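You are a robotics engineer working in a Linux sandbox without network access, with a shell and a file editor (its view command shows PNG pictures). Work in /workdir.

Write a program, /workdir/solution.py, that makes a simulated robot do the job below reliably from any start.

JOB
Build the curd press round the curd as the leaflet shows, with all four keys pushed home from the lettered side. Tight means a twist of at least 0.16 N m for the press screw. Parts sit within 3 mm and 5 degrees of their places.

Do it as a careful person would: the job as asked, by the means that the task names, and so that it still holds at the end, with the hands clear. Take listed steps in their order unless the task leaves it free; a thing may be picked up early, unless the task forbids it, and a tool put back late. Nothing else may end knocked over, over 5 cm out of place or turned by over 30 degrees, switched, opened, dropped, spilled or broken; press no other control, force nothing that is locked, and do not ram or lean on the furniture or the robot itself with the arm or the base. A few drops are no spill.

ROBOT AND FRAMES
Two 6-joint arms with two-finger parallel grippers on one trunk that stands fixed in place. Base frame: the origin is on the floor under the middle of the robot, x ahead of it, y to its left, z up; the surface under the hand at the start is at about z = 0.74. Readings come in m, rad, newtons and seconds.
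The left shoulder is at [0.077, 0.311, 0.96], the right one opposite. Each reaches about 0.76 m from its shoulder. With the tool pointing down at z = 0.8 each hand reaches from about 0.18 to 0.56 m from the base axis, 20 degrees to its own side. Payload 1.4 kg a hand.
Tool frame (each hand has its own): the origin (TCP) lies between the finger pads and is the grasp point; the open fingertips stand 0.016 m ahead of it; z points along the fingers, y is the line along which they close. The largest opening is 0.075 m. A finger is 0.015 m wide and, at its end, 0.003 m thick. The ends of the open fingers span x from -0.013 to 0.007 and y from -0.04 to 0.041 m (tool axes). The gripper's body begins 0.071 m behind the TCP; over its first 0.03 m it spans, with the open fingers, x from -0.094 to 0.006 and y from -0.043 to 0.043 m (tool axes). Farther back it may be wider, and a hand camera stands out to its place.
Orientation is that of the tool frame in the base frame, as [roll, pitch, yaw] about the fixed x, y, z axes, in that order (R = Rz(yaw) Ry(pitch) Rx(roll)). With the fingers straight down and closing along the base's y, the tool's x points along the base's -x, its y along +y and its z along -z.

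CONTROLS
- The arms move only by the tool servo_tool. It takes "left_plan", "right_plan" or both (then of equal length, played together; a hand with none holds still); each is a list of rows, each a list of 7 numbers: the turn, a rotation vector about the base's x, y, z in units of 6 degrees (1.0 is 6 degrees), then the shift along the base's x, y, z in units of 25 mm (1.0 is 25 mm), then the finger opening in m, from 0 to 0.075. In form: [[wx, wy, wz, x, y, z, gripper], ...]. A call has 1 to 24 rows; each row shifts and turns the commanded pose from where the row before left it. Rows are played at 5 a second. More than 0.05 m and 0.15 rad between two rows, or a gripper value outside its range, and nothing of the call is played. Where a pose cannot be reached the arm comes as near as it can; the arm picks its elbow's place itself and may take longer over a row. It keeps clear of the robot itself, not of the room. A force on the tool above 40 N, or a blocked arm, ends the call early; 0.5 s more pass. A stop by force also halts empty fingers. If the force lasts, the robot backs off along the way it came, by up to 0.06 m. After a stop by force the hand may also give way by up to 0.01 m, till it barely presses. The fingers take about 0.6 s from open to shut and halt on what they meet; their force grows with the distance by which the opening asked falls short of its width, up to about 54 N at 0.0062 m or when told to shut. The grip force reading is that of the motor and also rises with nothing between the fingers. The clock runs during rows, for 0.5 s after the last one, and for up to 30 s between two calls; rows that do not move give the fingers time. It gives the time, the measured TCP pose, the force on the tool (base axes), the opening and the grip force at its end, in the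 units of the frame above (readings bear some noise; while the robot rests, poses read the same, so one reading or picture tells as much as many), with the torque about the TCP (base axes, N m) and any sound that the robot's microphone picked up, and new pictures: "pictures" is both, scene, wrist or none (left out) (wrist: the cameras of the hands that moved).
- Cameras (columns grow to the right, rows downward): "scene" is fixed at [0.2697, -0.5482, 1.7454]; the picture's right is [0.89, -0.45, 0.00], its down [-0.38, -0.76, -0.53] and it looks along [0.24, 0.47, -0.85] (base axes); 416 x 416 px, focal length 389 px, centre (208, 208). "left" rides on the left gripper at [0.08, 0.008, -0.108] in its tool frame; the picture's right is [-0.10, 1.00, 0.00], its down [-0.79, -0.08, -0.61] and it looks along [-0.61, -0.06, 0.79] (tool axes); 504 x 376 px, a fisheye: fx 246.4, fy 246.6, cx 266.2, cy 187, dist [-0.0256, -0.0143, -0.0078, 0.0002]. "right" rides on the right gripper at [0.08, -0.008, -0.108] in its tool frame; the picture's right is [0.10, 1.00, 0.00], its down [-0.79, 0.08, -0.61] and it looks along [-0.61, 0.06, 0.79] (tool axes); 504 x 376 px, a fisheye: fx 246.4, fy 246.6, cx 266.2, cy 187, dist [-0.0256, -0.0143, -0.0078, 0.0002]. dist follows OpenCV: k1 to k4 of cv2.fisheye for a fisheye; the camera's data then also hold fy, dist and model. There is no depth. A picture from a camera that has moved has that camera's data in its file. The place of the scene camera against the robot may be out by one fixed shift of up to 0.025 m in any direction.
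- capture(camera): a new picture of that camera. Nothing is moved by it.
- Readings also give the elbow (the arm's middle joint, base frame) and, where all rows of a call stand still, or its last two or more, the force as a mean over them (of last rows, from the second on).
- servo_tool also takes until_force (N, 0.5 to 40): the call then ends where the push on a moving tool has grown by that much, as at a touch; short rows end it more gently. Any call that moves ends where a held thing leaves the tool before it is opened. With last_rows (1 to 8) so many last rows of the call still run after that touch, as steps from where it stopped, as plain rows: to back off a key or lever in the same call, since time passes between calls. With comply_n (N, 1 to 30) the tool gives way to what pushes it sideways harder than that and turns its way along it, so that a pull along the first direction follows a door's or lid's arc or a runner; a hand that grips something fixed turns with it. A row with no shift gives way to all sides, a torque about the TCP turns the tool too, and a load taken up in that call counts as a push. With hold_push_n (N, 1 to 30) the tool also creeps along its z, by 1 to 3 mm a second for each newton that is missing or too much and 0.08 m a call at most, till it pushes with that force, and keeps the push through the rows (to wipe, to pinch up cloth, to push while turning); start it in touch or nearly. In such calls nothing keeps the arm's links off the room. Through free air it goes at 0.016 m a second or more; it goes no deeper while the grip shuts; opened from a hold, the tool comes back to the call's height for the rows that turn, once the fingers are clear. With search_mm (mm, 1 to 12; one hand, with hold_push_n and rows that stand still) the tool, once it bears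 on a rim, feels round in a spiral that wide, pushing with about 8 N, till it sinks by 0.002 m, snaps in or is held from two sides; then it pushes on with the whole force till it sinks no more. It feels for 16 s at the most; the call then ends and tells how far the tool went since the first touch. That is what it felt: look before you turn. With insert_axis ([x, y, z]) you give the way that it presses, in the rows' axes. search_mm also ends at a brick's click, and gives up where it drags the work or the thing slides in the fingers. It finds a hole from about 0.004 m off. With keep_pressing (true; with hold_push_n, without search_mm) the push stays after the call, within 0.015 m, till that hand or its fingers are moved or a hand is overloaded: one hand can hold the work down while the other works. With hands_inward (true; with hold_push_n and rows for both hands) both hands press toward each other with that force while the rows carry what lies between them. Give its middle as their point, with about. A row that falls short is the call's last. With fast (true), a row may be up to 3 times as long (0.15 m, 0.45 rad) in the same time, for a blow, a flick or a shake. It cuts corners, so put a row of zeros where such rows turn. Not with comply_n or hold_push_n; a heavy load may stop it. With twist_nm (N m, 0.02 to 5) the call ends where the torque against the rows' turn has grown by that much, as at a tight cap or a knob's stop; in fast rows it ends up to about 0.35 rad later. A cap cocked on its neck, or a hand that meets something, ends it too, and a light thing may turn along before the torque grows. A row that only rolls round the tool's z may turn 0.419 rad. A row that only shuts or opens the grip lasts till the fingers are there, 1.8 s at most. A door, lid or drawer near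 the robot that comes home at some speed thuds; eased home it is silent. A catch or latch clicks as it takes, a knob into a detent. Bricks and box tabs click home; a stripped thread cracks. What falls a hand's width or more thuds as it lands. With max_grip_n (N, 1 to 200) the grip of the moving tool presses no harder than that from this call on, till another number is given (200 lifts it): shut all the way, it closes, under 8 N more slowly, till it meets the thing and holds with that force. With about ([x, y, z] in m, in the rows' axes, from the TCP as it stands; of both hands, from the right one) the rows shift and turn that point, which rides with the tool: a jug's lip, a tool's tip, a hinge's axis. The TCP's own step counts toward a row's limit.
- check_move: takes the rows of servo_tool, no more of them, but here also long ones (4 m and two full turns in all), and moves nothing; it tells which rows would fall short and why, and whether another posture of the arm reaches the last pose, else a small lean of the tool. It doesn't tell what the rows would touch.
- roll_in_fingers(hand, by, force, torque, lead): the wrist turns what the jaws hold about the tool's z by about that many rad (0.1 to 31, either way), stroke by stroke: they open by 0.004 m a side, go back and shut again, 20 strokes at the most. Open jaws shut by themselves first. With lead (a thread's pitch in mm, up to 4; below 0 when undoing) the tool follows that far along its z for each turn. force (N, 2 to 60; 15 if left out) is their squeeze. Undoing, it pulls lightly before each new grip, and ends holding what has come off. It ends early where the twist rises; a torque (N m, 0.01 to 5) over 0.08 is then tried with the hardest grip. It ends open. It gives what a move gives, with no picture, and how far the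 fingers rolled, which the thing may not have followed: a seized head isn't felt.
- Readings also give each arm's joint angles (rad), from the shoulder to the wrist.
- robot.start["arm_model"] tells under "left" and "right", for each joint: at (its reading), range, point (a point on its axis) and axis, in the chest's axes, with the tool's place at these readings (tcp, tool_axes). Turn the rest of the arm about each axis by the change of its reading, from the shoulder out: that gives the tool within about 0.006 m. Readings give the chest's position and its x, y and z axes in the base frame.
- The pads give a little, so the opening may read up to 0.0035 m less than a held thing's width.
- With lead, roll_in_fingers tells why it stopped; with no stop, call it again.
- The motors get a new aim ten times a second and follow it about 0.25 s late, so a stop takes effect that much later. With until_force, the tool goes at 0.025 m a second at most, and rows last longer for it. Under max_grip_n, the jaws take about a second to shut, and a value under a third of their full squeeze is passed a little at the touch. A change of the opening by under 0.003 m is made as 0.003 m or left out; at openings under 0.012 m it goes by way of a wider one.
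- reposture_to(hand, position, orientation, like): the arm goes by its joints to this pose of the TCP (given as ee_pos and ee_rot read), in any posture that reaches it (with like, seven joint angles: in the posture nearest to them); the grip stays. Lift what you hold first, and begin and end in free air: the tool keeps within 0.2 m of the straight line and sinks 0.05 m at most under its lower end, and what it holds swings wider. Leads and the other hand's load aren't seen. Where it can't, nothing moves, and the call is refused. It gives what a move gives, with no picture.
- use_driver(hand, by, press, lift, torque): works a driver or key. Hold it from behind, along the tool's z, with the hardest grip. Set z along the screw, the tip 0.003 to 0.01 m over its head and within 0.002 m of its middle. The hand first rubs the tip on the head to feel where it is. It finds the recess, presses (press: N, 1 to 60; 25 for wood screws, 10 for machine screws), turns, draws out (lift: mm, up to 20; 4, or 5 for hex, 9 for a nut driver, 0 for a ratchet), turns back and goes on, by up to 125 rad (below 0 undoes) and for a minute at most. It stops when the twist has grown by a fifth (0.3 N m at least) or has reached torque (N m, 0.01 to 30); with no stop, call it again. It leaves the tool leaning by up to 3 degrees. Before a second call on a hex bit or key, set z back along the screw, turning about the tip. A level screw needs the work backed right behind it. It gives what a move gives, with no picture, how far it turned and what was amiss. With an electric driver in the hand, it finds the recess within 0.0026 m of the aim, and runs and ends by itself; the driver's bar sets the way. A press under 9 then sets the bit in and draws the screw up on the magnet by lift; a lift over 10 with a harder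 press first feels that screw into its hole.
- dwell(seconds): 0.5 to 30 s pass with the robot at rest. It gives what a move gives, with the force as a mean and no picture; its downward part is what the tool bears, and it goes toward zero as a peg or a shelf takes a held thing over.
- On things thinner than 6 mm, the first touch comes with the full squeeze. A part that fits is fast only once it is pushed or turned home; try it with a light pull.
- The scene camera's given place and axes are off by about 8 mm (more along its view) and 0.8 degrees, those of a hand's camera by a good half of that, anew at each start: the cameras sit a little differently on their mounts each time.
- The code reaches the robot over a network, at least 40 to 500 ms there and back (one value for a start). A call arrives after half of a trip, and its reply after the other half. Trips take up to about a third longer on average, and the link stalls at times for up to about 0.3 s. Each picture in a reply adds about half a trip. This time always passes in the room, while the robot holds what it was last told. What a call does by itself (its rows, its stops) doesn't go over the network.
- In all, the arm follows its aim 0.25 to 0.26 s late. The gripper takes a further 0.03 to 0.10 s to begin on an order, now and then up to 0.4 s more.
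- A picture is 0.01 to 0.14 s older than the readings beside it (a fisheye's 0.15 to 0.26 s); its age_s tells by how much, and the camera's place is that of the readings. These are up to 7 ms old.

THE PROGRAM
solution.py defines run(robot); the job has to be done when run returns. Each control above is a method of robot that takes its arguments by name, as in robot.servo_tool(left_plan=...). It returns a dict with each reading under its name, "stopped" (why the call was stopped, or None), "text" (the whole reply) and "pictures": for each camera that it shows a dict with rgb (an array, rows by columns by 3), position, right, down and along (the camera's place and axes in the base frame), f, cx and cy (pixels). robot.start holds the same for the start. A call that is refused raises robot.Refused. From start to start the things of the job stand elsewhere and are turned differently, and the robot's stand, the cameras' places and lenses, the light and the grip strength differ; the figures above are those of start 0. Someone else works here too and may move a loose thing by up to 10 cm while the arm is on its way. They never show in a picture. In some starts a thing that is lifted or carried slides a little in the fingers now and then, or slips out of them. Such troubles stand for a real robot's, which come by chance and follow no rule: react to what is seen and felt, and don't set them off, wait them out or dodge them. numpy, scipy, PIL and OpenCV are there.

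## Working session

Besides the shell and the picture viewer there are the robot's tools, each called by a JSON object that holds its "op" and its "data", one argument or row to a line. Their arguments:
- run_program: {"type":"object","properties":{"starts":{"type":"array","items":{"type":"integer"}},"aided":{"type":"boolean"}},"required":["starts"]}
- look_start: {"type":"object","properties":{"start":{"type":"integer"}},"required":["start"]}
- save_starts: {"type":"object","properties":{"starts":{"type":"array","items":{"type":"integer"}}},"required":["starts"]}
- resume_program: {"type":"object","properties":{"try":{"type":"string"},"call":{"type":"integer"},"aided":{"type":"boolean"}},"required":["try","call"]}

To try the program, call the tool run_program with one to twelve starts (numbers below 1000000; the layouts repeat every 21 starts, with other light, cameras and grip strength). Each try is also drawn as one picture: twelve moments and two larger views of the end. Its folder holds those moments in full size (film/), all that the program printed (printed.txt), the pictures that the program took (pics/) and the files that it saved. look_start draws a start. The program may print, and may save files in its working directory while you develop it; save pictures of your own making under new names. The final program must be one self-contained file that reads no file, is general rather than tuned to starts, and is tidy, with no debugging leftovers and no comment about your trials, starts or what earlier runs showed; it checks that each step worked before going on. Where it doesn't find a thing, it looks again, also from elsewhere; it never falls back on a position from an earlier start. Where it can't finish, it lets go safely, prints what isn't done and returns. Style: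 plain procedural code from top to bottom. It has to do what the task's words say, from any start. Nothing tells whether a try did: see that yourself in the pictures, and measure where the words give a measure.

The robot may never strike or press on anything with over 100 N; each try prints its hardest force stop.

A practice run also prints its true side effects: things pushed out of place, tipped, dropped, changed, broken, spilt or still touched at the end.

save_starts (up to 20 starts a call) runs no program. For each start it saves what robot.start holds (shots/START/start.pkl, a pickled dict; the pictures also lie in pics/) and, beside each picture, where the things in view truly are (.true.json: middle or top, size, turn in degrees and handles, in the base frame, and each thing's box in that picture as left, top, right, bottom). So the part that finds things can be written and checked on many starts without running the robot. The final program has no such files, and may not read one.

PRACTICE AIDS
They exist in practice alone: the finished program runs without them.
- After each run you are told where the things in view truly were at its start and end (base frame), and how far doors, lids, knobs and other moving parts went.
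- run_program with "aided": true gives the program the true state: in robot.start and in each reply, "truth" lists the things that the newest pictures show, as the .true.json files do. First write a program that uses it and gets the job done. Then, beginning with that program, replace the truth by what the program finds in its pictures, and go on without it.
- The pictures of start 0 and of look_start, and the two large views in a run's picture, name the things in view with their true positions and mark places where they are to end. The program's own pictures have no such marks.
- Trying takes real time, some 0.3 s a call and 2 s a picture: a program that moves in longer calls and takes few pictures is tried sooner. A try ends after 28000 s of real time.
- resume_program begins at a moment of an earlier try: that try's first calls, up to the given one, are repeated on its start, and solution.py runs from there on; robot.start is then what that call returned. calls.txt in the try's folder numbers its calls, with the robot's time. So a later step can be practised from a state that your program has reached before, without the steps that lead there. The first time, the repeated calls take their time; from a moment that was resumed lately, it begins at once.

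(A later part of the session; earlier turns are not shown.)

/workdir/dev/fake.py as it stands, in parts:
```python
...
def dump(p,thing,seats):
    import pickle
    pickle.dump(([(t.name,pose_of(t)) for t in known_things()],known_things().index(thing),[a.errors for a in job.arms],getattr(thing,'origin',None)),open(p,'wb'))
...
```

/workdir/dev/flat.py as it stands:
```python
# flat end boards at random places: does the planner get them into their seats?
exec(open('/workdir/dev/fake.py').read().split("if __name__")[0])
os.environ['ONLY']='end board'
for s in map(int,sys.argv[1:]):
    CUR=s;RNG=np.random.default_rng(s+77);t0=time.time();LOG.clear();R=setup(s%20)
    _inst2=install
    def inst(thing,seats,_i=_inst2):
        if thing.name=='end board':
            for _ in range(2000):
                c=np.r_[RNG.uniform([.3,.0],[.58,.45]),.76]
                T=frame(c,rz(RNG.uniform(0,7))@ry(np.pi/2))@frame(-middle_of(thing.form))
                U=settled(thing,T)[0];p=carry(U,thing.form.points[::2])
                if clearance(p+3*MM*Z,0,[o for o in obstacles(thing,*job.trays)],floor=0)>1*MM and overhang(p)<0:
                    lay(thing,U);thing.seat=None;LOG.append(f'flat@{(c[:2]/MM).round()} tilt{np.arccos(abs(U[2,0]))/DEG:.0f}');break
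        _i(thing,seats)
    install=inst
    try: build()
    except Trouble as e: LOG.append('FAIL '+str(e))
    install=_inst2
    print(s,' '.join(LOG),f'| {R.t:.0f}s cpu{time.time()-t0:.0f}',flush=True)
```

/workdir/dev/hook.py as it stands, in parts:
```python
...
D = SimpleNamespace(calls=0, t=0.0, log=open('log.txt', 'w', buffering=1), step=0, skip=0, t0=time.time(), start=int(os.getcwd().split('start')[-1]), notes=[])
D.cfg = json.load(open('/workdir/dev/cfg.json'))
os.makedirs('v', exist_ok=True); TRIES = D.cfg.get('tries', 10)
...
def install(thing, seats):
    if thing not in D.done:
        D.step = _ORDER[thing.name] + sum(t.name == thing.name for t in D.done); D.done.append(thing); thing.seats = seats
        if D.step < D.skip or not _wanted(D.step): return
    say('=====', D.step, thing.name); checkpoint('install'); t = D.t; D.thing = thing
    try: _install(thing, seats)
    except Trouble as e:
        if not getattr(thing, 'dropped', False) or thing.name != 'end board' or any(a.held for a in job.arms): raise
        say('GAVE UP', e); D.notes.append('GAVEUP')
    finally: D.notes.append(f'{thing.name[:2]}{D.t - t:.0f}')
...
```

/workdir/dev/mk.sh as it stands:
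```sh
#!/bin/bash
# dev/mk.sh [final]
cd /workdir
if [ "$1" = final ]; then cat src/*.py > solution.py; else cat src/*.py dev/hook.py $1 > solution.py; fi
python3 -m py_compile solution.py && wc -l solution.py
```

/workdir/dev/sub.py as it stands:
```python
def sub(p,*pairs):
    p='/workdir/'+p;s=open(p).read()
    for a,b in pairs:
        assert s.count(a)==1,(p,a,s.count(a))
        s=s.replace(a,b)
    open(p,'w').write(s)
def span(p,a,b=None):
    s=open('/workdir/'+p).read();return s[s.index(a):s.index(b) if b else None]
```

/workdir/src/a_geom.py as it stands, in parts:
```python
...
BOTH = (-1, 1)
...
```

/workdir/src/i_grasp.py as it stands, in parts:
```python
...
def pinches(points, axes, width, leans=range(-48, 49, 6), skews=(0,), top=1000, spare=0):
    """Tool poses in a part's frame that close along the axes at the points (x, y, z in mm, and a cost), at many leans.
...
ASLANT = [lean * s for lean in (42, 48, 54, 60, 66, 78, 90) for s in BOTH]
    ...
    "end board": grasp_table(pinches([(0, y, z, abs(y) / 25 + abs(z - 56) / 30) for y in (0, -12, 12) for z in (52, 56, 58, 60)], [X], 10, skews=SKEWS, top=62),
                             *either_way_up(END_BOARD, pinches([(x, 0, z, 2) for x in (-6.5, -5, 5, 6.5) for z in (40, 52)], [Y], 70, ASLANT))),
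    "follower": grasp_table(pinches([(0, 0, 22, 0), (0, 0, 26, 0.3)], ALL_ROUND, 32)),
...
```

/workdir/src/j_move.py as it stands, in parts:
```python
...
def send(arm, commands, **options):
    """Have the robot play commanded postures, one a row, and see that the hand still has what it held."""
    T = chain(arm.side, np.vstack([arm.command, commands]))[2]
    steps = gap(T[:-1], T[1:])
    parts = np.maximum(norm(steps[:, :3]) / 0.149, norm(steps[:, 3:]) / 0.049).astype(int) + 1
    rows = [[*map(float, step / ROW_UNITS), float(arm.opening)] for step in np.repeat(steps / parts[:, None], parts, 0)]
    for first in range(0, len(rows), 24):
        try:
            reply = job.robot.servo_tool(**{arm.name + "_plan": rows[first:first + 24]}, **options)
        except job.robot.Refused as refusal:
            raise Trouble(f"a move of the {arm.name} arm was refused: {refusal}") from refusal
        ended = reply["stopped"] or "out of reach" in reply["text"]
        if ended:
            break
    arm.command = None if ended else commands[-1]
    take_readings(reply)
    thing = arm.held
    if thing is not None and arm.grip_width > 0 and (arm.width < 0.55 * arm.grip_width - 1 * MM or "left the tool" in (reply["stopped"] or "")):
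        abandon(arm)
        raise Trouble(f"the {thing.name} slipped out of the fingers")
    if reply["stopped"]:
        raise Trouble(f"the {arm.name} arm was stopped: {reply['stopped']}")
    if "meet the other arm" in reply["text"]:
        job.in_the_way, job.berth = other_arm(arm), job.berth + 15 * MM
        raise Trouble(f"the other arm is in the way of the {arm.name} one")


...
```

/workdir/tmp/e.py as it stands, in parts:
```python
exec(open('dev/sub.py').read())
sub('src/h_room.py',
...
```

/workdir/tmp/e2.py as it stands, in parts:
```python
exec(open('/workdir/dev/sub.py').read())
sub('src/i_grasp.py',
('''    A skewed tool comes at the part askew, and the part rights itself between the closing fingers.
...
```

```bash
cd /workdir && python3 - <<'EOF'
exec(open('dev/sub.py').read())
sub('src/i_grasp.py',
("""for z in (40, 52)], [Y], 70, ASLANT))),""","""for z in (40, 52)], [Y], 70, ASLANT)),
                             pinches([(x, y, 31, 2.5) for x in (-6.5, 6.5) for y in (-15, 0, 15)], [Z], 62, [s * lean for s in BOTH for lean in range(42, 139, 12)])),"""))
s=open('dev/flat.py').read()
s=s.replace("RNG.uniform([.3,.0],[.58,.45])","RNG.uniform(*eval(os.environ.get('BOX','[.3,.0],[.58,.45]')))")
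open('dev/flat.py','w').write(s)
EOF
dev/mk.sh && export BOX='[.5,.03],[.65,.16]'; (timeout 550 python3 dev/flat.py 0 1 2 3 4 5 6 7 > tmp/f1.txt 2>&1 & timeout 550 python3 dev/flat.py 8 9 10 11 12 13 14 15 > tmp/f2.txt 2>&1; wait; cat tmp/f1.txt tmp/f2.txt)
```

```text
2838 solution.py
0 flat@[618. 102.] tilt0 enL8.3> enL3.4> enL0.3 flat@[620.  42.] tilt0 enL5.1> enL0.4 w5.2 | 239s cpu30
1 flat@[563. 149.] tilt0 enL3.9> enL0.5 w5.2 flat@[626.  78.] tilt0 enL8.6> enL3.6> enL0.5 w5.2 | 235s cpu30
2 flat@[638.  39.] tilt0 [no hand can take the end board to its place] FAIL flat@[572.  79.] tilt8 enL7.8> enL3.6> enL0.4 | 142s cpu76
3 flat@[610.  32.] tilt0 [no hand can take the end board to its place] FAIL flat@[589. 106.] tilt0 enL3.5> enL0.2 w5.8 | 130s cpu72
4 flat@[592.  88.] tilt0 enL8.3> enL4.4> enL0.8 flat@[561. 159.] tilt16 enL3.1> enL0.4 | 237s cpu26
5 flat@[650. 141.] tilt0 enL8.5> enL3.5> enL0.4 flat@[647.  83.] tilt9 enL3.2> enL0.5 w5.2 | 231s cpu26
6 flat@[546.  75.] tilt11 enL8.5> enL3.5> enL0.4 w5.3 flat@[633.  83.] tilt12 enL3.0> enL0.4 | 241s cpu28
7 flat@[610. 147.] tilt0 enL8.1> enL3.3> enL0.3 flat@[633.  60.] tilt0 enL3.5> enL0.3 | 239s cpu29
8 flat@[507.  91.] tilt0 enL8.1> enL3.3> enL0.3 w5.3 flat@[572. 144.] tilt12 enL2.9> enL0.3 | 231s cpu26
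9 flat@[592.  53.] tilt0 [no hand can take the end board to its place] FAIL flat@[644.  47.] tilt0 enL3.6> enL0.4 w5.3 | 123s cpu71
10 flat@[572.  86.] tilt0 enL8.2> enL3.6> enL0.4 w5.3 flat@[545. 150.] tilt16 enL3.2> enL0.3 w5.4 | 243s cpu30
11 flat@[531. 121.] tilt17 enL2.9> enL0.3 flat@[603. 116.] tilt15 enL8.0> enL4.0> enL0.4 | 238s cpu29
12 flat@[586. 130.] tilt0 enL8.1> enL3.3> enL0.3 w5.3 flat@[503. 100.] tilt0 enL7.1> enL3.4> enL0.3 w5.3 | 250s cpu44
13 flat@[556. 119.] tilt0 enL7.6> enL4.3> enL0.4 w5.2 flat@[563. 121.] tilt0 enL7.2> enL3.3> enL0.3 | 267s cpu43
14 flat@[542. 148.] tilt0 enL3.6> enL0.4 w5.2 flat@[544. 139.] tilt0 enL3.4> enL0.3 | 208s cpu18
15 flat@[574.  85.] tilt0 enL4.7> enL0.4 w5.1 flat@[602.  72.] tilt0 enL8.3> enL3.4> enL0.3 w5.3 | 228s cpu32
```

```bash
cd /workdir && python3 - <<'EOF'
exec(open('dev/sub.py').read())
sub('dev/hook.py',("or thing.name != 'end board' or any","or any"))
import json
A=[1,2,10,11];B=list(range(1,10));C=[1,10,11,12,13,14,15,16,17]
steps={};drops={}
for s in (63,66,69,72): steps[s]=A;drops[s]=[2,10,11]
for s in (64,67,70,61): steps[s]=B;drops[s]=[3,8,9]
for s in (65,68,71,82): steps[s]=C;drops[s]=[12,13,14,15,16,17]
json.dump(dict(tries=12,steps=steps,drops=drops),open('dev/cfg.json','w'))
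EOF
cat dev/cfg.json; dev/mk.sh
```

```text
{"tries": 12, "steps": {"63": [1, 2, 10, 11], "66": [1, 2, 10, 11], "69": [1, 2, 10, 11], "72": [1, 2, 10, 11], "64": [1, 2, 3, 4, 5, 6, 7, 8, 9], "67": [1, 2, 3, 4, 5, 6, 7, 8, 9], "70": [1, 2, 3, 4, 5, 6, 7, 8, 9], "61": [1, 2, 3, 4, 5, 6, 7, 8, 9], "65": [1, 10, 11, 12, 13, 14, 15, 16, 17], "68": [1, 10, 11, 12, 13, 14, 15, 16, 17], "71": [1, 10, 11, 12, 13, 14, 15, 16, 17], "82": [1, 10, 11, 12, 13, 14, 15, 16, 17]}, "drops": {"63": [2, 10, 11], "66": [2, 10, 11], "69": [2, 10, 11], "72": [2, 10, 11], "64": [3, 8, 9], "67": [3, 8, 9], "70": [3, 8, 9], "61": [3, 8, 9], "65": [12, 13, 14, 15, 16, 17], "68": [12, 13, 14, 15, 16, 17], "71": [12, 13, 14, 15, 16, 17], "82": [12, 13, 14, 15, 16, 17]}}2838 solution.py
```

{"op": "run_program", "data": {
  "starts": [65,68,71,82,64,67,70,61,63,66,69,72],
  "aided": true
}}

```text
start 65: the program ran to its end; ended at 863 s after 514 calls; force stops 0; side effects: none; picture: runs/031_start65/film.png
truly, at the start (base frame, m): press base middle [0.47, -0.054, 0.762], turned 27.0 degrees; drain plate middle [0.49, 0.343, 0.755], turned -95.0 degrees; curd block middle [0.366, 0.372, 0.77], turned 23.0 degrees; grooved board middle [0.61, 0.312, 0.787], turned -95.0 degrees; end board middle [0.596, 0.157, 0.781], turned -95.0 degrees; press upright middle [0.556, -0.371, 0.763], turned 98.0 degrees; grooved board middle [0.555, 0.317, 0.787], turned -95.0 degrees; end board middle [0.541, 0.162, 0.781], turned -95.0 degrees; press upright middle [0.504, -0.363, 0.763], turned 98.0 degrees; long key middle [0.443, -0.273, 0.758], turned -99.0 degrees; long key middle [0.435, -0.323, 0.758], turned -99.0 degrees; short key middle [0.404, -0.368, 0.758], turned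 -99.0 degrees; short key middle [0.396, -0.418, 0.758], turned -99.0 degrees; press follower middle [0.4, 0.127, 0.765], turned -25.0 degrees; thrust pad middle [0.634, 0.106, 0.749], turned 20.0 degrees; press beam middle [0.606, -0.416, 0.761], turned -99.0 degrees
truly, at the end (base frame, m): press base middle [0.421, -0.018, 0.762], turned -14.0 degrees; drain plate middle [0.49, 0.343, 0.755], turned -95.0 degrees; curd block middle [0.366, 0.372, 0.77], turned 23.0 degrees; grooved board middle [0.61, 0.312, 0.787], turned -95.0 degrees; end board middle [0.596, 0.157, 0.781], turned -95.0 degrees; press upright middle [0.324, 0.007, 0.841], turned -14.0 degrees; grooved board middle [0.555, 0.317, 0.787], turned -95.0 degrees; end board middle [0.541, 0.162, 0.781], turned -95.0 degrees; press upright middle [0.518, -0.043, 0.841], turned -14.0 degrees; long key middle [0.316, -0.024, 0.766], turned -15.0 degrees; long key middle [0.509, -0.074, 0.766], turned 76.0 degrees; short key middle [0.321, -0.003, 0.911], turned -14.0 degrees; short key middle [0.515, -0.053, 0.911], turned -15.0 degrees; press follower middle [0.4, 0.127, 0.765], turned -25.0 degrees; thrust pad middle [0.634, 0.106, 0.749], turned 20.0 degrees; press beam middle [0.421, -0.018, 0.896], turned -15.0 degrees
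[512] The press is not finished: the screw does not go down. Not in place: side board, side board, end board, end board, curd, plate, follower, pad. The screw is not tight.
ba30 up52 up49 lo116 lo97 be122 sh90 sh86 sc140 calls 514 t 863 real 1974

start 68: the program ran to its end; ended at 856 s after 465 calls; force stops 0; side effects: none; picture: runs/031_start68/film.png
truly, at the start (base frame, m): press base middle [0.508, -0.048, 0.762], turned 14.0 degrees; drain plate middle [0.477, 0.316, 0.755], turned 73.0 degrees; curd block middle [0.385, 0.333, 0.77], turned -93.0 degrees; grooved board middle [0.592, 0.303, 0.787], turned -93.0 degrees; end board middle [0.584, 0.148, 0.781], turned -93.0 degrees; press upright middle [0.521, -0.325, 0.763], turned 89.0 degrees; grooved board middle [0.537, 0.306, 0.787], turned -93.0 degrees; end board middle [0.529, 0.151, 0.781], turned -93.0 degrees; press upright middle [0.47, -0.317, 0.763], turned 89.0 degrees; long key middle [0.408, -0.227, 0.758], turned -99.0 degrees; long key middle [0.4, -0.276, 0.758], turned -99.0 degrees; short key middle [0.37, -0.322, 0.758], turned -99.0 degrees; short key middle [0.362, -0.372, 0.758], turned -99.0 degrees; press follower middle [0.465, 0.113, 0.765], turned 89.0 degrees; thrust pad middle [0.369, 0.15, 0.759], turned 73.0 degrees; press beam middle [0.601, -0.441, 0.757], turned 81.0 degrees
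truly, at the end (base frame, m): press base middle [0.417, -0.027, 0.762], turned -10.0 degrees; drain plate middle [0.477, 0.316, 0.755], turned 73.0 degrees; curd block middle [0.385, 0.333, 0.77], turned -93.0 degrees; grooved board middle [0.592, 0.303, 0.787], turned -93.0 degrees; end board middle [0.584, 0.148, 0.781], turned -93.0 degrees; press upright middle [0.318, -0.01, 0.841], turned -10.0 degrees; grooved board middle [0.537, 0.306, 0.787], turned -93.0 degrees; end board middle [0.529, 0.151, 0.781], turned -93.0 degrees; press upright middle [0.515, -0.046, 0.841], turned -10.0 degrees; long key middle [0.312, -0.041, 0.766], turned 169.0 degrees; long key middle [0.509, -0.077, 0.766], turned -11.0 degrees; short key middle [0.513, -0.056, 0.911], turned -10.0 degrees; press follower middle [0.465, 0.113, 0.765], turned 89.0 degrees; thrust pad middle [0.369, 0.15, 0.759], turned 73.0 degrees; press beam middle [0.417, -0.027, 0.896], turned 170.0 degrees; press screw middle [0.662, -0.229, 0.755], turned -6.0 degrees
[463] The press is not finished: the screw does not go down. Not in place: side board, side board, end board, end board, curd, plate, follower, pad, screw. The screw is not tight.
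ba27 up52 up61 lo83 lo84 be78 sh83 sh78 GAVEUP sc240 calls 465 t 856 real 1890

start 71: the program ran to its end; ended at 887 s after 469 calls; force stops 0; side effects: none; picture: runs/031_start71/film.png
truly, at the start (base frame, m): press base middle [0.451, -0.022, 0.762], turned -91.0 degrees; drain plate middle [0.416, 0.372, 0.755], turned -87.0 degrees; curd block middle [0.297, 0.419, 0.77], turned -75.0 degrees; grooved board middle [0.539, 0.359, 0.787], turned -87.0 degrees; end board middle [0.547, 0.204, 0.781], turned -87.0 degrees; press upright middle [0.504, -0.299, 0.763], turned 100.0 degrees; grooved board middle [0.484, 0.356, 0.787], turned -87.0 degrees; end board middle [0.492, 0.201, 0.781], turned -87.0 degrees; press upright middle [0.452, -0.3, 0.763], turned 100.0 degrees; long key middle [0.375, -0.223, 0.758], turned -89.0 degrees; long key middle [0.376, -0.273, 0.758], turned -89.0 degrees; short key middle [0.354, -0.324, 0.758], turned -89.0 degrees; short key middle [0.356, -0.374, 0.758], turned -89.0 degrees; press follower middle [0.423, 0.247, 0.765], turned -87.0 degrees; thrust pad middle [0.368, 0.202, 0.759], turned -3.0 degrees; press beam middle [0.562, -0.333, 0.761], turned -89.0 degrees
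truly, at the end (base frame, m): press base middle [0.42, 0.005, 0.762], turned -14.0 degrees; drain plate middle [0.416, 0.372, 0.755], turned -87.0 degrees; curd block middle [0.297, 0.419, 0.77], turned -75.0 degrees; grooved board middle [0.539, 0.359, 0.787], turned -87.0 degrees; end board middle [0.547, 0.204, 0.781], turned -87.0 degrees; press upright middle [0.323, 0.029, 0.841], turned -14.0 degrees; grooved board middle [0.484, 0.356, 0.787], turned -87.0 degrees; end board middle [0.492, 0.201, 0.781], turned -87.0 degrees; press upright middle [0.517, -0.02, 0.841], turned -14.0 degrees; long key middle [0.315, -0.002, 0.766], turned -14.0 degrees; long key middle [0.509, -0.051, 0.766], turned -14.0 degrees; short key middle [0.515, -0.031, 0.911], turned -13.0 degrees; short key middle [0.32, 0.019, 0.911], turned -104.0 degrees; press follower middle [0.423, 0.247, 0.765], turned -87.0 degrees; thrust pad middle [0.368, 0.202, 0.759], turned -3.0 degrees; press beam middle [0.42, 0.004, 0.896], turned 166.0 degrees
[467] The press is not finished: the screw does not go down. Not in place: side board, side board, end board, end board, curd, plate, follower, pad. The screw is not tight.
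ba39 up58 up53 lo124 lo94 be87 sh102 sh105 sc131 calls 469 t 887 real 2103

start 82: the program ran to its end; ended at 794 s after 481 calls; force stops 0; side effects: none; picture: runs/031_start82/film.png
truly, at the start (base frame, m): press base middle [0.441, -0.048, 0.762], turned 22.0 degrees; drain plate middle [0.423, 0.367, 0.755], turned -91.0 degrees; curd block middle [0.312, 0.438, 0.769], turned -53.0 degrees; grooved board middle [0.545, 0.346, 0.787], turned -91.0 degrees; end board middle [0.543, 0.191, 0.781], turned -91.0 degrees; press upright middle [0.482, -0.293, 0.763], turned 113.0 degrees; grooved board middle [0.49, 0.346, 0.787], turned -91.0 degrees; end board middle [0.488, 0.191, 0.781], turned -91.0 degrees; press upright middle [0.43, -0.3, 0.763], turned 113.0 degrees; long key middle [0.345, -0.232, 0.758], turned -82.0 degrees; long key middle [0.352, -0.282, 0.758], turned -82.0 degrees; short key middle [0.336, -0.335, 0.758], turned -82.0 degrees; short key middle [0.343, -0.384, 0.758], turned -82.0 degrees; press follower middle [0.413, 0.275, 0.765], turned 4.0 degrees; thrust pad middle [0.309, 0.14, 0.759], turned -77.0 degrees; press beam middle [0.543, -0.321, 0.761], turned -82.0 degrees
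truly, at the end (base frame, m): press base middle [0.414, -0.002, 0.762], turned -15.0 degrees; drain plate middle [0.423, 0.367, 0.755], turned -91.0 degrees; curd block middle [0.312, 0.438, 0.769], turned -53.0 degrees; grooved board middle [0.545, 0.346, 0.787], turned -91.0 degrees; end board middle [0.543, 0.191, 0.781], turned -91.0 degrees; press upright middle [0.318, 0.023, 0.841], turned -15.0 degrees; grooved board middle [0.49, 0.346, 0.787], turned -91.0 degrees; end board middle [0.488, 0.191, 0.781], turned -91.0 degrees; press upright middle [0.511, -0.028, 0.841], turned -15.0 degrees; long key middle [0.309, -0.008, 0.766], turned -105.0 degrees; long key middle [0.502, -0.059, 0.766], turned -15.0 degrees; short key middle [0.508, -0.038, 0.911], turned -105.0 degrees; short key middle [0.315, 0.013, 0.911], turned -14.0 degrees; press follower middle [0.413, 0.275, 0.765], turned 4.0 degrees; thrust pad middle [0.309, 0.14, 0.759], turned -77.0 degrees; press beam middle [0.415, -0.002, 0.896], turned -15.0 degrees
[479] The press is not finished: the screw does not go down. Not in place: side board, side board, end board, end board, curd, plate, follower, pad. The screw is not tight.
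ba27 up49 up86 lo92 lo85 be79 sh88 sh82 sc136 calls 481 t 794 real 1857

start 64: the program ran to its end; ended at 1738 s after 991 calls; force stops 0; side effects: none; picture: runs/031_start64/film.png
truly, at the start (base frame, m): press base middle [0.503, 0.082, 0.762], turned 44.0 degrees; drain plate middle [0.468, 0.47, 0.755], turned -90.0 degrees; curd block middle [0.345, 0.388, 0.77], turned 3.0 degrees; grooved board middle [0.59, 0.45, 0.787], turned -90.0 degrees; end board middle [0.59, 0.295, 0.781], turned -90.0 degrees; press upright middle [0.531, -0.231, 0.763], turned 89.0 degrees; grooved board middle [0.535, 0.45, 0.787], turned -90.0 degrees; end board middle [0.535, 0.295, 0.781], turned -90.0 degrees; press upright middle [0.48, -0.22, 0.763], turned 89.0 degrees; long key middle [0.425, -0.126, 0.758], turned -103.0 degrees; long key middle [0.414, -0.175, 0.758], turned -103.0 degrees; short key middle [0.38, -0.219, 0.758], turned -103.0 degrees; short key middle [0.369, -0.267, 0.758], turned -103.0 degrees; press follower middle [0.423, 0.271, 0.765], turned 3.0 degrees; thrust pad middle [0.642, 0.296, 0.749], turned 61.0 degrees; press beam middle [0.579, -0.279, 0.761], turned -103.0 degrees
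truly, at the end (base frame, m): press base middle [0.421, -0.007, 0.762], turned -15.0 degrees; curd block middle [0.446, 0.216, 0.766], turned 6.0 degrees; grooved board middle [0.431, 0.029, 0.81], turned 165.0 degrees; end board middle [0.372, 0.006, 0.816], turned 75.0 degrees; press upright middle [0.531, -0.231, 0.763], turned 89.0 degrees; grooved board middle [0.411, -0.043, 0.81], turned -15.0 degrees; end board middle [0.469, -0.02, 0.816], turned 75.0 degrees; press upright middle [0.48, -0.22, 0.763], turned 89.0 degrees; long key middle [0.425, -0.126, 0.758], turned -103.0 degrees; long key middle [0.414, -0.175, 0.758], turned -103.0 degrees; short key middle [0.38, -0.219, 0.758], turned -103.0 degrees; short key middle [0.369, -0.267, 0.758], turned -103.0 degrees; press follower middle [0.412, 0.131, 0.756], turned -91.0 degrees; thrust pad middle [0.43, 0.184, 0.749], turned -87.0 degrees; press beam middle [0.579, -0.279, 0.761], turned -103.0 degrees; press screw middle [0.394, -0.355, 0.762], turned 105.0 degrees
[989] The press is not finished: dev stop. Not in place: curd, follower, pad, long key, long key, short key, short key, upright, upright, beam, screw. The screw is not tight.
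ba30 pl44 GAVEUP cu301 si48 si47 en68 en72 GAVEUP fo439 GAVEUP pa637 calls 991 t 1738 real 3957

start 67: the program ran to its end; ended at 690 s after 351 calls; force stops 0; side effects: none; picture: runs/031_start67/film.png
truly, at the start (base frame, m): press base middle [0.512, -0.022, 0.762], turned -85.0 degrees; drain plate middle [0.469, 0.373, 0.755], turned 4.0 degrees; curd block middle [0.361, 0.361, 0.77], turned -95.0 degrees; grooved board middle [0.61, 0.352, 0.787], turned -89.0 degrees; end board middle [0.613, 0.197, 0.781], turned -89.0 degrees; press upright middle [0.546, -0.303, 0.763], turned 96.0 degrees; grooved board middle [0.555, 0.351, 0.787], turned -89.0 degrees; end board middle [0.558, 0.196, 0.781], turned -89.0 degrees; press upright middle [0.494, -0.301, 0.763], turned 96.0 degrees; long key middle [0.422, -0.219, 0.758], turned -92.0 degrees; long key middle [0.42, -0.269, 0.758], turned -92.0 degrees; short key middle [0.395, -0.318, 0.758], turned -92.0 degrees; short key middle [0.393, -0.368, 0.758], turned -92.0 degrees; press follower middle [0.492, 0.213, 0.765], turned -66.0 degrees; thrust pad middle [0.398, 0.168, 0.759], turned -49.0 degrees; press beam middle [0.601, -0.341, 0.761], turned -92.0 degrees
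truly, at the end (base frame, m): press base middle [0.416, 0.027, 0.762], turned -14.0 degrees; curd block middle [0.417, 0.027, 0.813], turned -14.0 degrees; grooved board middle [0.425, 0.064, 0.81], turned 166.0 degrees; end board middle [0.367, 0.04, 0.816], turned -104.0 degrees; press upright middle [0.546, -0.303, 0.763], turned 96.0 degrees; grooved board middle [0.407, -0.009, 0.81], turned -14.0 degrees; end board middle [0.464, 0.014, 0.816], turned -105.0 degrees; press upright middle [0.494, -0.301, 0.763], turned 96.0 degrees; long key middle [0.422, -0.219, 0.758], turned -92.0 degrees; long key middle [0.42, -0.269, 0.758], turned -92.0 degrees; short key middle [0.395, -0.318, 0.758], turned -92.0 degrees; short key middle [0.393, -0.368, 0.758], turned -92.0 degrees; press follower middle [0.415, 0.028, 0.848], turned 166.0 degrees; thrust pad middle [0.416, 0.027, 0.866], turned 78.0 degrees; press beam middle [0.601, -0.341, 0.761], turned -92.0 degrees; press screw middle [0.382, -0.413, 0.762], turned -65.0 degrees
[348] The press is not finished: dev stop. Not in place: long key, long key, short key, short key, upright, upright, beam, screw. The screw is not tight.
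ba42 pl53 cu105 si57 si56 en69 en66 fo84 pa93 calls 351 t 690 real 1623

start 70: the program ran to its end; ended at 734 s after 444 calls; force stops 0; side effects: none; picture: runs/031_start70/film.png
truly, at the start (base frame, m): press base middle [0.428, 0.044, 0.762], turned 32.0 degrees; drain plate middle [0.407, 0.459, 0.755], turned 25.0 degrees; curd block middle [0.303, 0.488, 0.77], turned 70.0 degrees; grooved board middle [0.542, 0.41, 0.787], turned -92.0 degrees; end board middle [0.536, 0.255, 0.781], turned -92.0 degrees; press upright middle [0.47, -0.233, 0.763], turned 101.0 degrees; grooved board middle [0.487, 0.412, 0.787], turned -92.0 degrees; end board middle [0.481, 0.257, 0.781], turned -92.0 degrees; press upright middle [0.418, -0.231, 0.763], turned 101.0 degrees; long key middle [0.347, -0.149, 0.758], turned -92.0 degrees; long key middle [0.345, -0.199, 0.758], turned -92.0 degrees; short key middle [0.32, -0.248, 0.758], turned -92.0 degrees; short key middle [0.317, -0.298, 0.758], turned -92.0 degrees; press follower middle [0.409, 0.263, 0.765], turned 164.0 degrees; thrust pad middle [0.582, 0.304, 0.749], turned 137.0 degrees; press beam middle [0.526, -0.272, 0.761], turned -92.0 degrees
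truly, at the end (base frame, m): press base middle [0.42, 0.003, 0.762], turned -15.0 degrees; curd block middle [0.42, 0.003, 0.813], turned -15.0 degrees; grooved board middle [0.429, 0.04, 0.81], turned 165.0 degrees; end board middle [0.371, 0.016, 0.816], turned 75.0 degrees; press upright middle [0.47, -0.233, 0.763], turned 101.0 degrees; grooved board middle [0.41, -0.033, 0.81], turned -15.0 degrees; end board middle [0.468, -0.01, 0.816], turned -105.0 degrees; press upright middle [0.418, -0.231, 0.763], turned 101.0 degrees; long key middle [0.347, -0.149, 0.758], turned -92.0 degrees; long key middle [0.345, -0.199, 0.758], turned -92.0 degrees; short key middle [0.32, -0.248, 0.758], turned -92.0 degrees; short key middle [0.317, -0.298, 0.758], turned -92.0 degrees; press follower middle [0.419, 0.005, 0.848], turned -15.0 degrees; thrust pad middle [0.419, 0.005, 0.866], turned 69.0 degrees; press beam middle [0.526, -0.272, 0.761], turned -92.0 degrees; press screw middle [0.379, -0.389, 0.762], turned 83.0 degrees
[442] The press is not finished: dev stop. Not in place: long key, long key, short key, short key, upright, upright, beam, screw. The screw is not tight.
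ba33 pl72 cu148 si44 si46 en62 en69 fo105 pa106 calls 444 t 734 real 1773

start 61: the program ran to its end; ended at 803 s after 435 calls; force stops 0; side effects: none; picture: runs/031_start61/film.png
truly, at the start (base frame, m): press base middle [0.441, -0.048, 0.762], turned 22.0 degrees; drain plate middle [0.423, 0.367, 0.755], turned -91.0 degrees; curd block middle [0.312, 0.438, 0.769], turned -53.0 degrees; grooved board middle [0.545, 0.346, 0.787], turned -91.0 degrees; end board middle [0.543, 0.191, 0.781], turned -91.0 degrees; press upright middle [0.482, -0.293, 0.763], turned 113.0 degrees; grooved board middle [0.49, 0.346, 0.787], turned -91.0 degrees; end board middle [0.488, 0.191, 0.781], turned -91.0 degrees; press upright middle [0.43, -0.3, 0.763], turned 113.0 degrees; long key middle [0.345, -0.232, 0.758], turned -82.0 degrees; long key middle [0.352, -0.282, 0.758], turned -82.0 degrees; short key middle [0.336, -0.335, 0.758], turned -82.0 degrees; short key middle [0.343, -0.384, 0.758], turned -82.0 degrees; press follower middle [0.413, 0.275, 0.765], turned 4.0 degrees; thrust pad middle [0.309, 0.14, 0.759], turned -77.0 degrees; press beam middle [0.543, -0.321, 0.761], turned -82.0 degrees
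truly, at the end (base frame, m): press base middle [0.42, -0.001, 0.762], turned -15.0 degrees; grooved board middle [0.43, 0.036, 0.81], turned 165.0 degrees; end board middle [0.372, 0.013, 0.816], turned -105.0 degrees; press upright middle [0.482, -0.293, 0.763], turned 113.0 degrees; grooved board middle [0.41, -0.037, 0.81], turned -15.0 degrees; end board middle [0.468, -0.014, 0.816], turned 75.0 degrees; press upright middle [0.43, -0.3, 0.763], turned 113.0 degrees; long key middle [0.345, -0.232, 0.758], turned -82.0 degrees; long key middle [0.352, -0.282, 0.758], turned -82.0 degrees; short key middle [0.336, -0.335, 0.758], turned -82.0 degrees; short key middle [0.343, -0.384, 0.758], turned -82.0 degrees; press follower middle [0.419, 0.001, 0.848], turned -15.0 degrees; thrust pad middle [0.419, 0.001, 0.866], turned -6.0 degrees; press beam middle [0.543, -0.321, 0.761], turned -82.0 degrees; press screw middle [0.459, -0.452, 0.762], turned 161.0 degrees; frame parts board middle [0.432, -0.336, 0.755], turned -82.0 degrees
[433] The press is not finished: dev stop. Not in place: long key, long key, short key, short key, upright, upright, beam, screw. The screw is not tight.
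ba40 pl46 cu118 si47 si50 en67 en60 fo137 pa194 calls 435 t 802 real 1976

start 63: the program ran to its end; ended at 558 s after 284 calls; force stops 0; side effects: none; picture: runs/031_start63/film.png
truly, at the start (base frame, m): press base middle [0.459, -0.004, 0.762], turned -20.0 degrees; drain plate middle [0.423, 0.424, 0.755], turned -87.0 degrees; curd block middle [0.325, 0.465, 0.77], turned 42.0 degrees; grooved board middle [0.546, 0.411, 0.787], turned -87.0 degrees; end board middle [0.554, 0.256, 0.781], turned -87.0 degrees; press upright middle [0.484, -0.261, 0.763], turned 99.0 degrees; grooved board middle [0.491, 0.408, 0.787], turned -87.0 degrees; end board middle [0.5, 0.253, 0.781], turned -87.0 degrees; press upright middle [0.433, -0.254, 0.763], turned 99.0 degrees; long key middle [0.368, -0.167, 0.758], turned -97.0 degrees; long key middle [0.362, -0.217, 0.758], turned -97.0 degrees; short key middle [0.333, -0.263, 0.758], turned -97.0 degrees; short key middle [0.327, -0.313, 0.758], turned -97.0 degrees; press follower middle [0.406, 0.301, 0.765], turned -87.0 degrees; thrust pad middle [0.352, 0.25, 0.759], turned -32.0 degrees; press beam middle [0.552, -0.352, 0.761], turned 68.0 degrees
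truly, at the end (base frame, m): press base middle [0.426, -0.004, 0.762], turned -16.0 degrees; drain plate middle [0.425, -0.004, 0.789], turned -16.0 degrees; curd block middle [0.325, 0.465, 0.77], turned 42.0 degrees; grooved board middle [0.546, 0.411, 0.787], turned -87.0 degrees; end board middle [0.554, 0.256, 0.781], turned -87.0 degrees; press upright middle [0.329, 0.023, 0.841], turned -16.0 degrees; grooved board middle [0.491, 0.408, 0.787], turned -87.0 degrees; end board middle [0.5, 0.253, 0.781], turned -87.0 degrees; press upright middle [0.522, -0.031, 0.841], turned -16.0 degrees; long key middle [0.355, -0.167, 0.756], turned -98.0 degrees; long key middle [0.362, -0.217, 0.758], turned -98.0 degrees; short key middle [0.333, -0.263, 0.758], turned -97.0 degrees; short key middle [0.327, -0.313, 0.758], turned -97.0 degrees; press beam middle [0.552, -0.352, 0.761], turned 68.0 degrees; press screw middle [0.418, -0.416, 0.762], turned 21.0 degrees; mould parts board middle [0.44, 0.34, 0.752], turned -87.0 degrees
[281] The press is not finished: dev stop. Not in place: side board, side board, end board, end board, curd, follower, pad, long key, long key, short key, short key, beam, screw. The screw is not tight.
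ba34 pl251 up140 up78 calls 284 t 558 real 1441

start 66: the program ran to its end; ended at 381 s after 219 calls; force stops 0; side effects: none; picture: runs/031_start66/film.png
truly, at the start (base frame, m): press base middle [0.533, 0.044, 0.762], turned 18.0 degrees; drain plate middle [0.468, 0.42, 0.755], turned -90.0 degrees; curd block middle [0.328, 0.397, 0.767], turned -85.0 degrees; grooved board middle [0.59, 0.4, 0.787], turned -90.0 degrees; end board middle [0.59, 0.245, 0.781], turned -90.0 degrees; press upright middle [0.551, -0.288, 0.763], turned 90.0 degrees; grooved board middle [0.535, 0.4, 0.787], turned -90.0 degrees; end board middle [0.535, 0.245, 0.781], turned -90.0 degrees; press upright middle [0.5, -0.282, 0.763], turned 90.0 degrees; long key middle [0.435, -0.194, 0.758], turned -97.0 degrees; long key middle [0.429, -0.243, 0.758], turned -97.0 degrees; short key middle [0.4, -0.29, 0.758], turned -97.0 degrees; short key middle [0.394, -0.34, 0.758], turned -97.0 degrees; press follower middle [0.451, 0.193, 0.765], turned 180.0 degrees; thrust pad middle [0.65, 0.291, 0.749], turned -91.0 degrees; press beam middle [0.603, -0.331, 0.761], turned -97.0 degrees
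truly, at the end (base frame, m): press base middle [0.418, 0.016, 0.762], turned -19.0 degrees; drain plate middle [0.419, 0.015, 0.787], turned 161.0 degrees; curd block middle [0.328, 0.397, 0.767], turned -85.0 degrees; grooved board middle [0.59, 0.4, 0.787], turned -90.0 degrees; end board middle [0.59, 0.245, 0.781], turned -90.0 degrees; press upright middle [0.324, 0.048, 0.841], turned -19.0 degrees; grooved board middle [0.535, 0.4, 0.787], turned -90.0 degrees; end board middle [0.535, 0.245, 0.781], turned -90.0 degrees; press upright middle [0.513, -0.017, 0.841], turned -109.0 degrees; long key middle [0.435, -0.194, 0.758], turned -97.0 degrees; long key middle [0.429, -0.243, 0.758], turned -97.0 degrees; short key middle [0.4, -0.29, 0.758], turned -97.0 degrees; short key middle [0.394, -0.34, 0.758], turned -97.0 degrees; press follower middle [0.451, 0.193, 0.765], turned 180.0 degrees; thrust pad middle [0.65, 0.291, 0.749], turned -91.0 degrees; press beam middle [0.603, -0.331, 0.761], turned -97.0 degrees
[216] The press is not finished: dev stop. Not in place: side board, side board, end board, end board, curd, follower, pad, long key, long key, short key, short key, beam, screw. The screw is not tight.
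ba34 pl84 up87 up119 calls 219 t 381 real 908

start 69: the program ran to its end; ended at 474 s after 240 calls; force stops 0; side effects: none; picture: runs/031_start69/film.png
truly, at the start (base frame, m): press base middle [0.572, -0.02, 0.762], turned 7.0 degrees; drain plate middle [0.481, 0.382, 0.755], turned 85.0 degrees; curd block middle [0.365, 0.367, 0.77], turned -144.0 degrees; grooved board middle [0.59, 0.3, 0.787], turned -90.0 degrees; end board middle [0.59, 0.145, 0.781], turned -90.0 degrees; press upright middle [0.551, -0.371, 0.763], turned 93.0 degrees; grooved board middle [0.535, 0.3, 0.787], turned -90.0 degrees; end board middle [0.535, 0.145, 0.781], turned -90.0 degrees; press upright middle [0.499, -0.366, 0.763], turned 93.0 degrees; long key middle [0.432, -0.28, 0.758], turned -96.0 degrees; long key middle [0.427, -0.329, 0.758], turned -96.0 degrees; short key middle [0.399, -0.377, 0.758], turned -96.0 degrees; short key middle [0.394, -0.427, 0.758], turned -96.0 degrees; press follower middle [0.438, 0.113, 0.765], turned -7.0 degrees; thrust pad middle [0.641, 0.167, 0.749], turned 90.0 degrees; press beam middle [0.604, -0.413, 0.761], turned -96.0 degrees
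truly, at the end (base frame, m): press base middle [0.416, -0.023, 0.762], turned -16.0 degrees; drain plate middle [0.416, -0.024, 0.787], turned -16.0 degrees; curd block middle [0.365, 0.367, 0.77], turned -144.0 degrees; grooved board middle [0.59, 0.3, 0.787], turned -90.0 degrees; end board middle [0.59, 0.145, 0.781], turned -90.0 degrees; press upright middle [0.32, 0.005, 0.841], turned 164.0 degrees; grooved board middle [0.535, 0.3, 0.787], turned -90.0 degrees; end board middle [0.535, 0.145, 0.781], turned -90.0 degrees; press upright middle [0.511, -0.051, 0.841], turned -16.0 degrees; long key middle [0.432, -0.28, 0.758], turned -96.0 degrees; long key middle [0.427, -0.329, 0.758], turned -96.0 degrees; short key middle [0.399, -0.377, 0.758], turned -96.0 degrees; short key middle [0.394, -0.427, 0.758], turned -96.0 degrees; press follower middle [0.438, 0.113, 0.765], turned -7.0 degrees; thrust pad middle [0.641, 0.167, 0.749], turned 90.0 degrees; press beam middle [0.604, -0.413, 0.761], turned -96.0 degrees
[237] The press is not finished: dev stop. Not in place: side board, side board, end board, end board, curd, follower, pad, long key, long key, short key, short key, beam, screw. The screw is not tight.
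ba42 pl128 up102 up142 calls 240 t 474 real 1112

start 72: the program ran to its end; ended at 405 s after 237 calls; force stops 0; side effects: none; picture: runs/031_start72/film.png
truly, at the start (base frame, m): press base middle [0.445, -0.009, 0.762], turned -11.0 degrees; drain plate middle [0.472, 0.41, 0.755], turned -114.0 degrees; curd block middle [0.344, 0.376, 0.77], turned -36.0 degrees; grooved board middle [0.59, 0.35, 0.787], turned -90.0 degrees; end board middle [0.59, 0.195, 0.781], turned -90.0 degrees; press upright middle [0.526, -0.317, 0.763], turned 101.0 degrees; grooved board middle [0.535, 0.35, 0.787], turned -90.0 degrees; end board middle [0.535, 0.195, 0.781], turned -90.0 degrees; press upright middle [0.474, -0.314, 0.763], turned 101.0 degrees; long key middle [0.404, -0.232, 0.758], turned -93.0 degrees; long key middle [0.401, -0.281, 0.758], turned -93.0 degrees; short key middle [0.376, -0.33, 0.758], turned -93.0 degrees; short key middle [0.373, -0.38, 0.758], turned -93.0 degrees; press follower middle [0.415, 0.239, 0.765], turned 79.0 degrees; thrust pad middle [0.505, 0.328, 0.759], turned -175.0 degrees; press beam middle [0.604, -0.444, 0.761], turned -96.0 degrees
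truly, at the end (base frame, m): press base middle [0.413, 0.005, 0.762], turned -14.0 degrees; drain plate middle [0.414, 0.004, 0.787], turned 166.0 degrees; grooved board middle [0.59, 0.35, 0.787], turned -90.0 degrees; end board middle [0.59, 0.195, 0.781], turned -90.0 degrees; press upright middle [0.316, 0.03, 0.841], turned -15.0 degrees; grooved board middle [0.535, 0.35, 0.787], turned -90.0 degrees; end board middle [0.535, 0.195, 0.781], turned -90.0 degrees; press upright middle [0.51, -0.02, 0.841], turned -14.0 degrees; long key middle [0.393, -0.232, 0.757], turned -93.0 degrees; long key middle [0.399, -0.282, 0.758], turned -93.0 degrees; short key middle [0.375, -0.33, 0.758], turned -93.0 degrees; short key middle [0.373, -0.38, 0.758], turned -93.0 degrees; press follower middle [0.415, 0.239, 0.765], turned 79.0 degrees; thrust pad middle [0.505, 0.328, 0.759], turned -175.0 degrees; press beam middle [0.604, -0.444, 0.761], turned -96.0 degrees; press screw middle [0.388, -0.179, 0.753], turned -17.0 degrees
[234] The press is not finished: dev stop. Not in place: side board, side board, end board, end board, curd, follower, pad, long key, long key, short key, short key, beam, screw. The screw is not tight.
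ba34 pl105 up134 up72 calls 237 t 405 real 968
```

```bash
cd /workdir; for s in 65 68 71 82 67 70 61 63 66 69 72; do echo "== $s"; grep -E "PRINT|EXAMINE|fits False|FORCED|GAVE|find .* True" runs/031_start$s/log.txt | awk '$1>30' | grep -v "not finished" | sed 's/PRINT Trying again: //; s/  */ /g; s/the fingers/fing/' | awk '{ $2=""; print }' | cut -c1-70 | grep -v "slipped out" | head -44 | tr '\n' ';'; echo; done
```

```text
== 65
122  FORCED DROP long key 2 of 18;128  find long key True 0.71 [ 436. -274. 758.];131  the long key is not where it was;133  find long key True 0.7 [ 458. -310. 758.];193  FORCED DROP long key 0 of 18;199  find long key True 0.74 [ 430. -357. 758.];199  no hand can take the long key to its place;201  find long key True 0.8 [ 430. -357. 758.];256  FORCED DROP beam 10 of 22;262  find beam True 0.57 [ 584. -225. 758.];265  the beam is not where it was;283  find beam True 0.48 [ 580. -223. 772.];326  FORCED DROP short key 7 of 18;330  find short key True 0.68 [ 447. -165. 748.];382  FORCED DROP short key 3 of 17;390  find short key True 0.59 [ 416. -324. 758.];430  the screw is not where it was;434  find screw True 0.6 [ 511. -508. 764.];446  FORCED DROP screw 3 of 14;454  find screw True 0.56 [ 497. -480. 762.];454  no hand can take the screw to its place;458  find screw True 0.6 [ 492. -476. 766.];512  dev stop;512  dev stop;512  dev stop;512  dev stop;512  dev stop;512  dev stop;512  dev stop;512  dev stop;512  dev stop;512  dev stop;512  dev stop;512  dev stop;
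== 68
76  the upright is not where it was;80  find upright True 0.62 [ 530. -388. 763.];121  FORCED DROP long key 7 of 19;125  find long key True 0.75 [ 367. -137. 748.];177  FORCED DROP long key 7 of 19;181  find long key True 0.73 [ 446. -243. 758.];236  FORCED DROP beam 9 of 21;242  find beam True 0.68 [ 600. -237. 759.];285  FORCED DROP short key 11 of 18;289  find short key True 0.77 [ 507. -203. 757.];339  FORCED DROP short key 4 of 18;343  find short key True 0.57 [ 383. -272. 758.];393  FORCED DROP screw 12 of 22;415  find screw True 0.54 [ 667. -225. 751.];415  no hand can take the screw to its place;419  find screw True 0.6 [ 673. -211. 757.];419  no hand can take the screw to its place;423  find screw True 0.64 [ 671. -224. 756.];423  no hand can take the screw to its place;427  find screw True 0.67 [ 671. -223. 755.];427  no hand can take the screw to its place;431  find screw True 0.66 [ 671. -223. 754.];431  no hand can take the screw to its place;435  find screw True 0.68 [ 671. -223. 755.];435  no hand can take the screw to its place;439  find screw True 0.6 [ 670. -224. 755.];439  no hand can take the screw to its place;443  find screw True 0.65 [ 670. -224. 755.];443  no hand can take the screw to its place;447  find screw True 0.69 [ 671. -224. 755.];447  no hand can take the screw to its place;451  find screw True 0.66 [ 671. -224. 755.];451  no hand can take the screw to its place;455  find screw True 0.67 [ 671. -223. 754.];455  no hand can take the screw to its place;455  GAVE UP the screw could not be put in its place;463  dev stop;463  dev stop;463  dev stop;463  dev stop;463  dev stop;463  dev stop;463  dev stop;463  dev stop;
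== 71
118  FORCED DROP long key 11 of 16;122  find long key True 0.81 [ 319. -125. 748.];183  FORCED DROP long key 3 of 16;187  find long key True 0.71 [ 396. -265. 758.];242  FORCED DROP beam 4 of 14;243  the right arm cannot reach far enough;245  find beam True 0.65 [ 559. -299. 762.];287  FORCED DROP short key 6 of 16;293  find short key True 0.66 [ 470. -238. 758.];344  FORCED DROP short key 6 of 16;352  find short key True 0.57 [ 387. -223. 758.];401  FORCED DROP screw 8 of 15;407  find screw True 0.62 [ 503. -246. 758.];467  dev stop;467  dev stop;467  dev stop;467  dev stop;467  dev stop;467  dev stop;467  dev stop;467  dev stop;467  dev stop;467  dev stop;467  dev stop;467  dev stop;
== 82
72  the upright is not where it was;90  find upright True 0.52 [ 457. -295. 763.];132  FORCED DROP long key 7 of 15;136  find long key True 0.81 [ 322. -155. 748.];188  FORCED DROP long key 10 of 15;192  find long key True 0.76 [ 469. -189. 754.];249  FORCED DROP beam 8 of 17;255  find beam True 0.63 [ 527. -143. 751.];297  FORCED DROP short key 11 of 18;301  find short key True 0.61 [ 348. -285. 758.];351  FORCED DROP short key 11 of 16;355  find short key True 0.58 [360. -91. 748.];400  the screw is not where it was;404  find screw True 0.66 [ 466. -454. 763.];411  fing do not get round the screw;415  find screw True 0.67 [ 466. -454. 761.];428  FORCED DROP screw 4 of 23;439  find screw True 0.62 [ 525. -368. 764.];479  dev stop;479  dev stop;479  dev stop;479  dev stop;479  dev stop;479  dev stop;479  dev stop;479  dev stop;479  dev stop;479  dev stop;479  dev stop;479  dev stop;
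== 67
84  FORCED DROP curd 10 of 17;85  operands could not be broadcast together with shapes (0,) (3,);93  find curd True 0.58 [444. 164. 775.];268  FORCED DROP follower 4 of 15;272  find follower True 0.57 [488. 193. 765.];303  the pad lies otherwise than was thought;313  FORCED DROP pad 8 of 20;319  find pad True 0.73 [383. 150. 759.];
== 70
63  find plate True 0.55 [401. 447. 756.];93  the curd is not where it was;95  find curd True 0.73 [306. 486. 771.];106  FORCED DROP curd 12 of 23;111  find curd True 0.71 [414. 147. 760.];148  fits False foot [-1.2 2.5 0.2] rot [-0. -0.4 0. ] [0.59 0.65] -> ;148  EXAMINE;152  fits False foot [-1.3 2.5 0.4] rot [ 0.3 -0.3 -0.1] [0.56 0.68] -;152  the curd has not stayed in its place;331  FORCED DROP follower 5 of 19;351  find follower True 0.52 [412. 237. 766.];394  FORCED DROP pad 3 of 16;415  find pad True 0.56 [620. 253. 749.];
== 61
83  FORCED DROP curd 5 of 16;103  find curd True 0.63 [363. 403. 770.];280  FORCED DROP follower 3 of 14;304  find follower True 0.54 [434. 240. 766.];331  the other arm is in the way of the left one;332  EXAMINE;349  FORCED DROP pad 12 of 20;355  find pad True 0.63 [400. 83. 749.];355  no hand can take the pad to its place;359  find pad True 0.64 [399. 82. 750.];359  no hand can take the pad to its place;363  find pad True 0.66 [399. 86. 749.];
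== 63
54  FORCED DROP plate 4 of 14;64  find plate True 0.56 [430. 392. 756.];64  no hand can take the plate to its place;66  find plate True 0.59 [428. 392. 756.];111  the plate did not go in;114  find base True 0.71 [420. -2. 765.];122  something lies where the plate was to be put down;134  the plate lies otherwise than was thought;176  FORCED DROP upright 5 of 14;182  find upright True 0.66 [ 445. -234. 763.];246  FORCED DROP upright 9 of 14;250  find upright True 0.83 [ 426. -173. 765.];
== 66
59  FORCED DROP plate 17 of 23;65  find plate True 0.57 [464. 105. 746.];108  FORCED DROP upright 9 of 14;112  find upright True 0.68 [ 521. -228. 765.];148  the upright is not where it was;150  find upright True 0.62 [ 509. -366. 763.];162  FORCED DROP upright 2 of 14;184  find upright True 0.52 [ 510. -362. 763.];
== 69
59  FORCED DROP plate 1 of 23;80  find plate True 0.56 [465. 389. 756.];123  FORCED DROP upright 5 of 14;129  find upright True 0.67 [ 519. -318. 763.];175  FORCED DROP upright 12 of 23;183  find upright True 0.69 [ 467. -182. 753.];
== 72
58  FORCED DROP plate 14 of 19;80  find plate True 0.48 [446. 131. 750.];119  FORCED DROP upright 8 of 14;139  find upright True 0.46 [ 475. -254. 766.];199  FORCED DROP upright 6 of 14;203  find upright True 0.68 [ 511. -221. 763.];
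```

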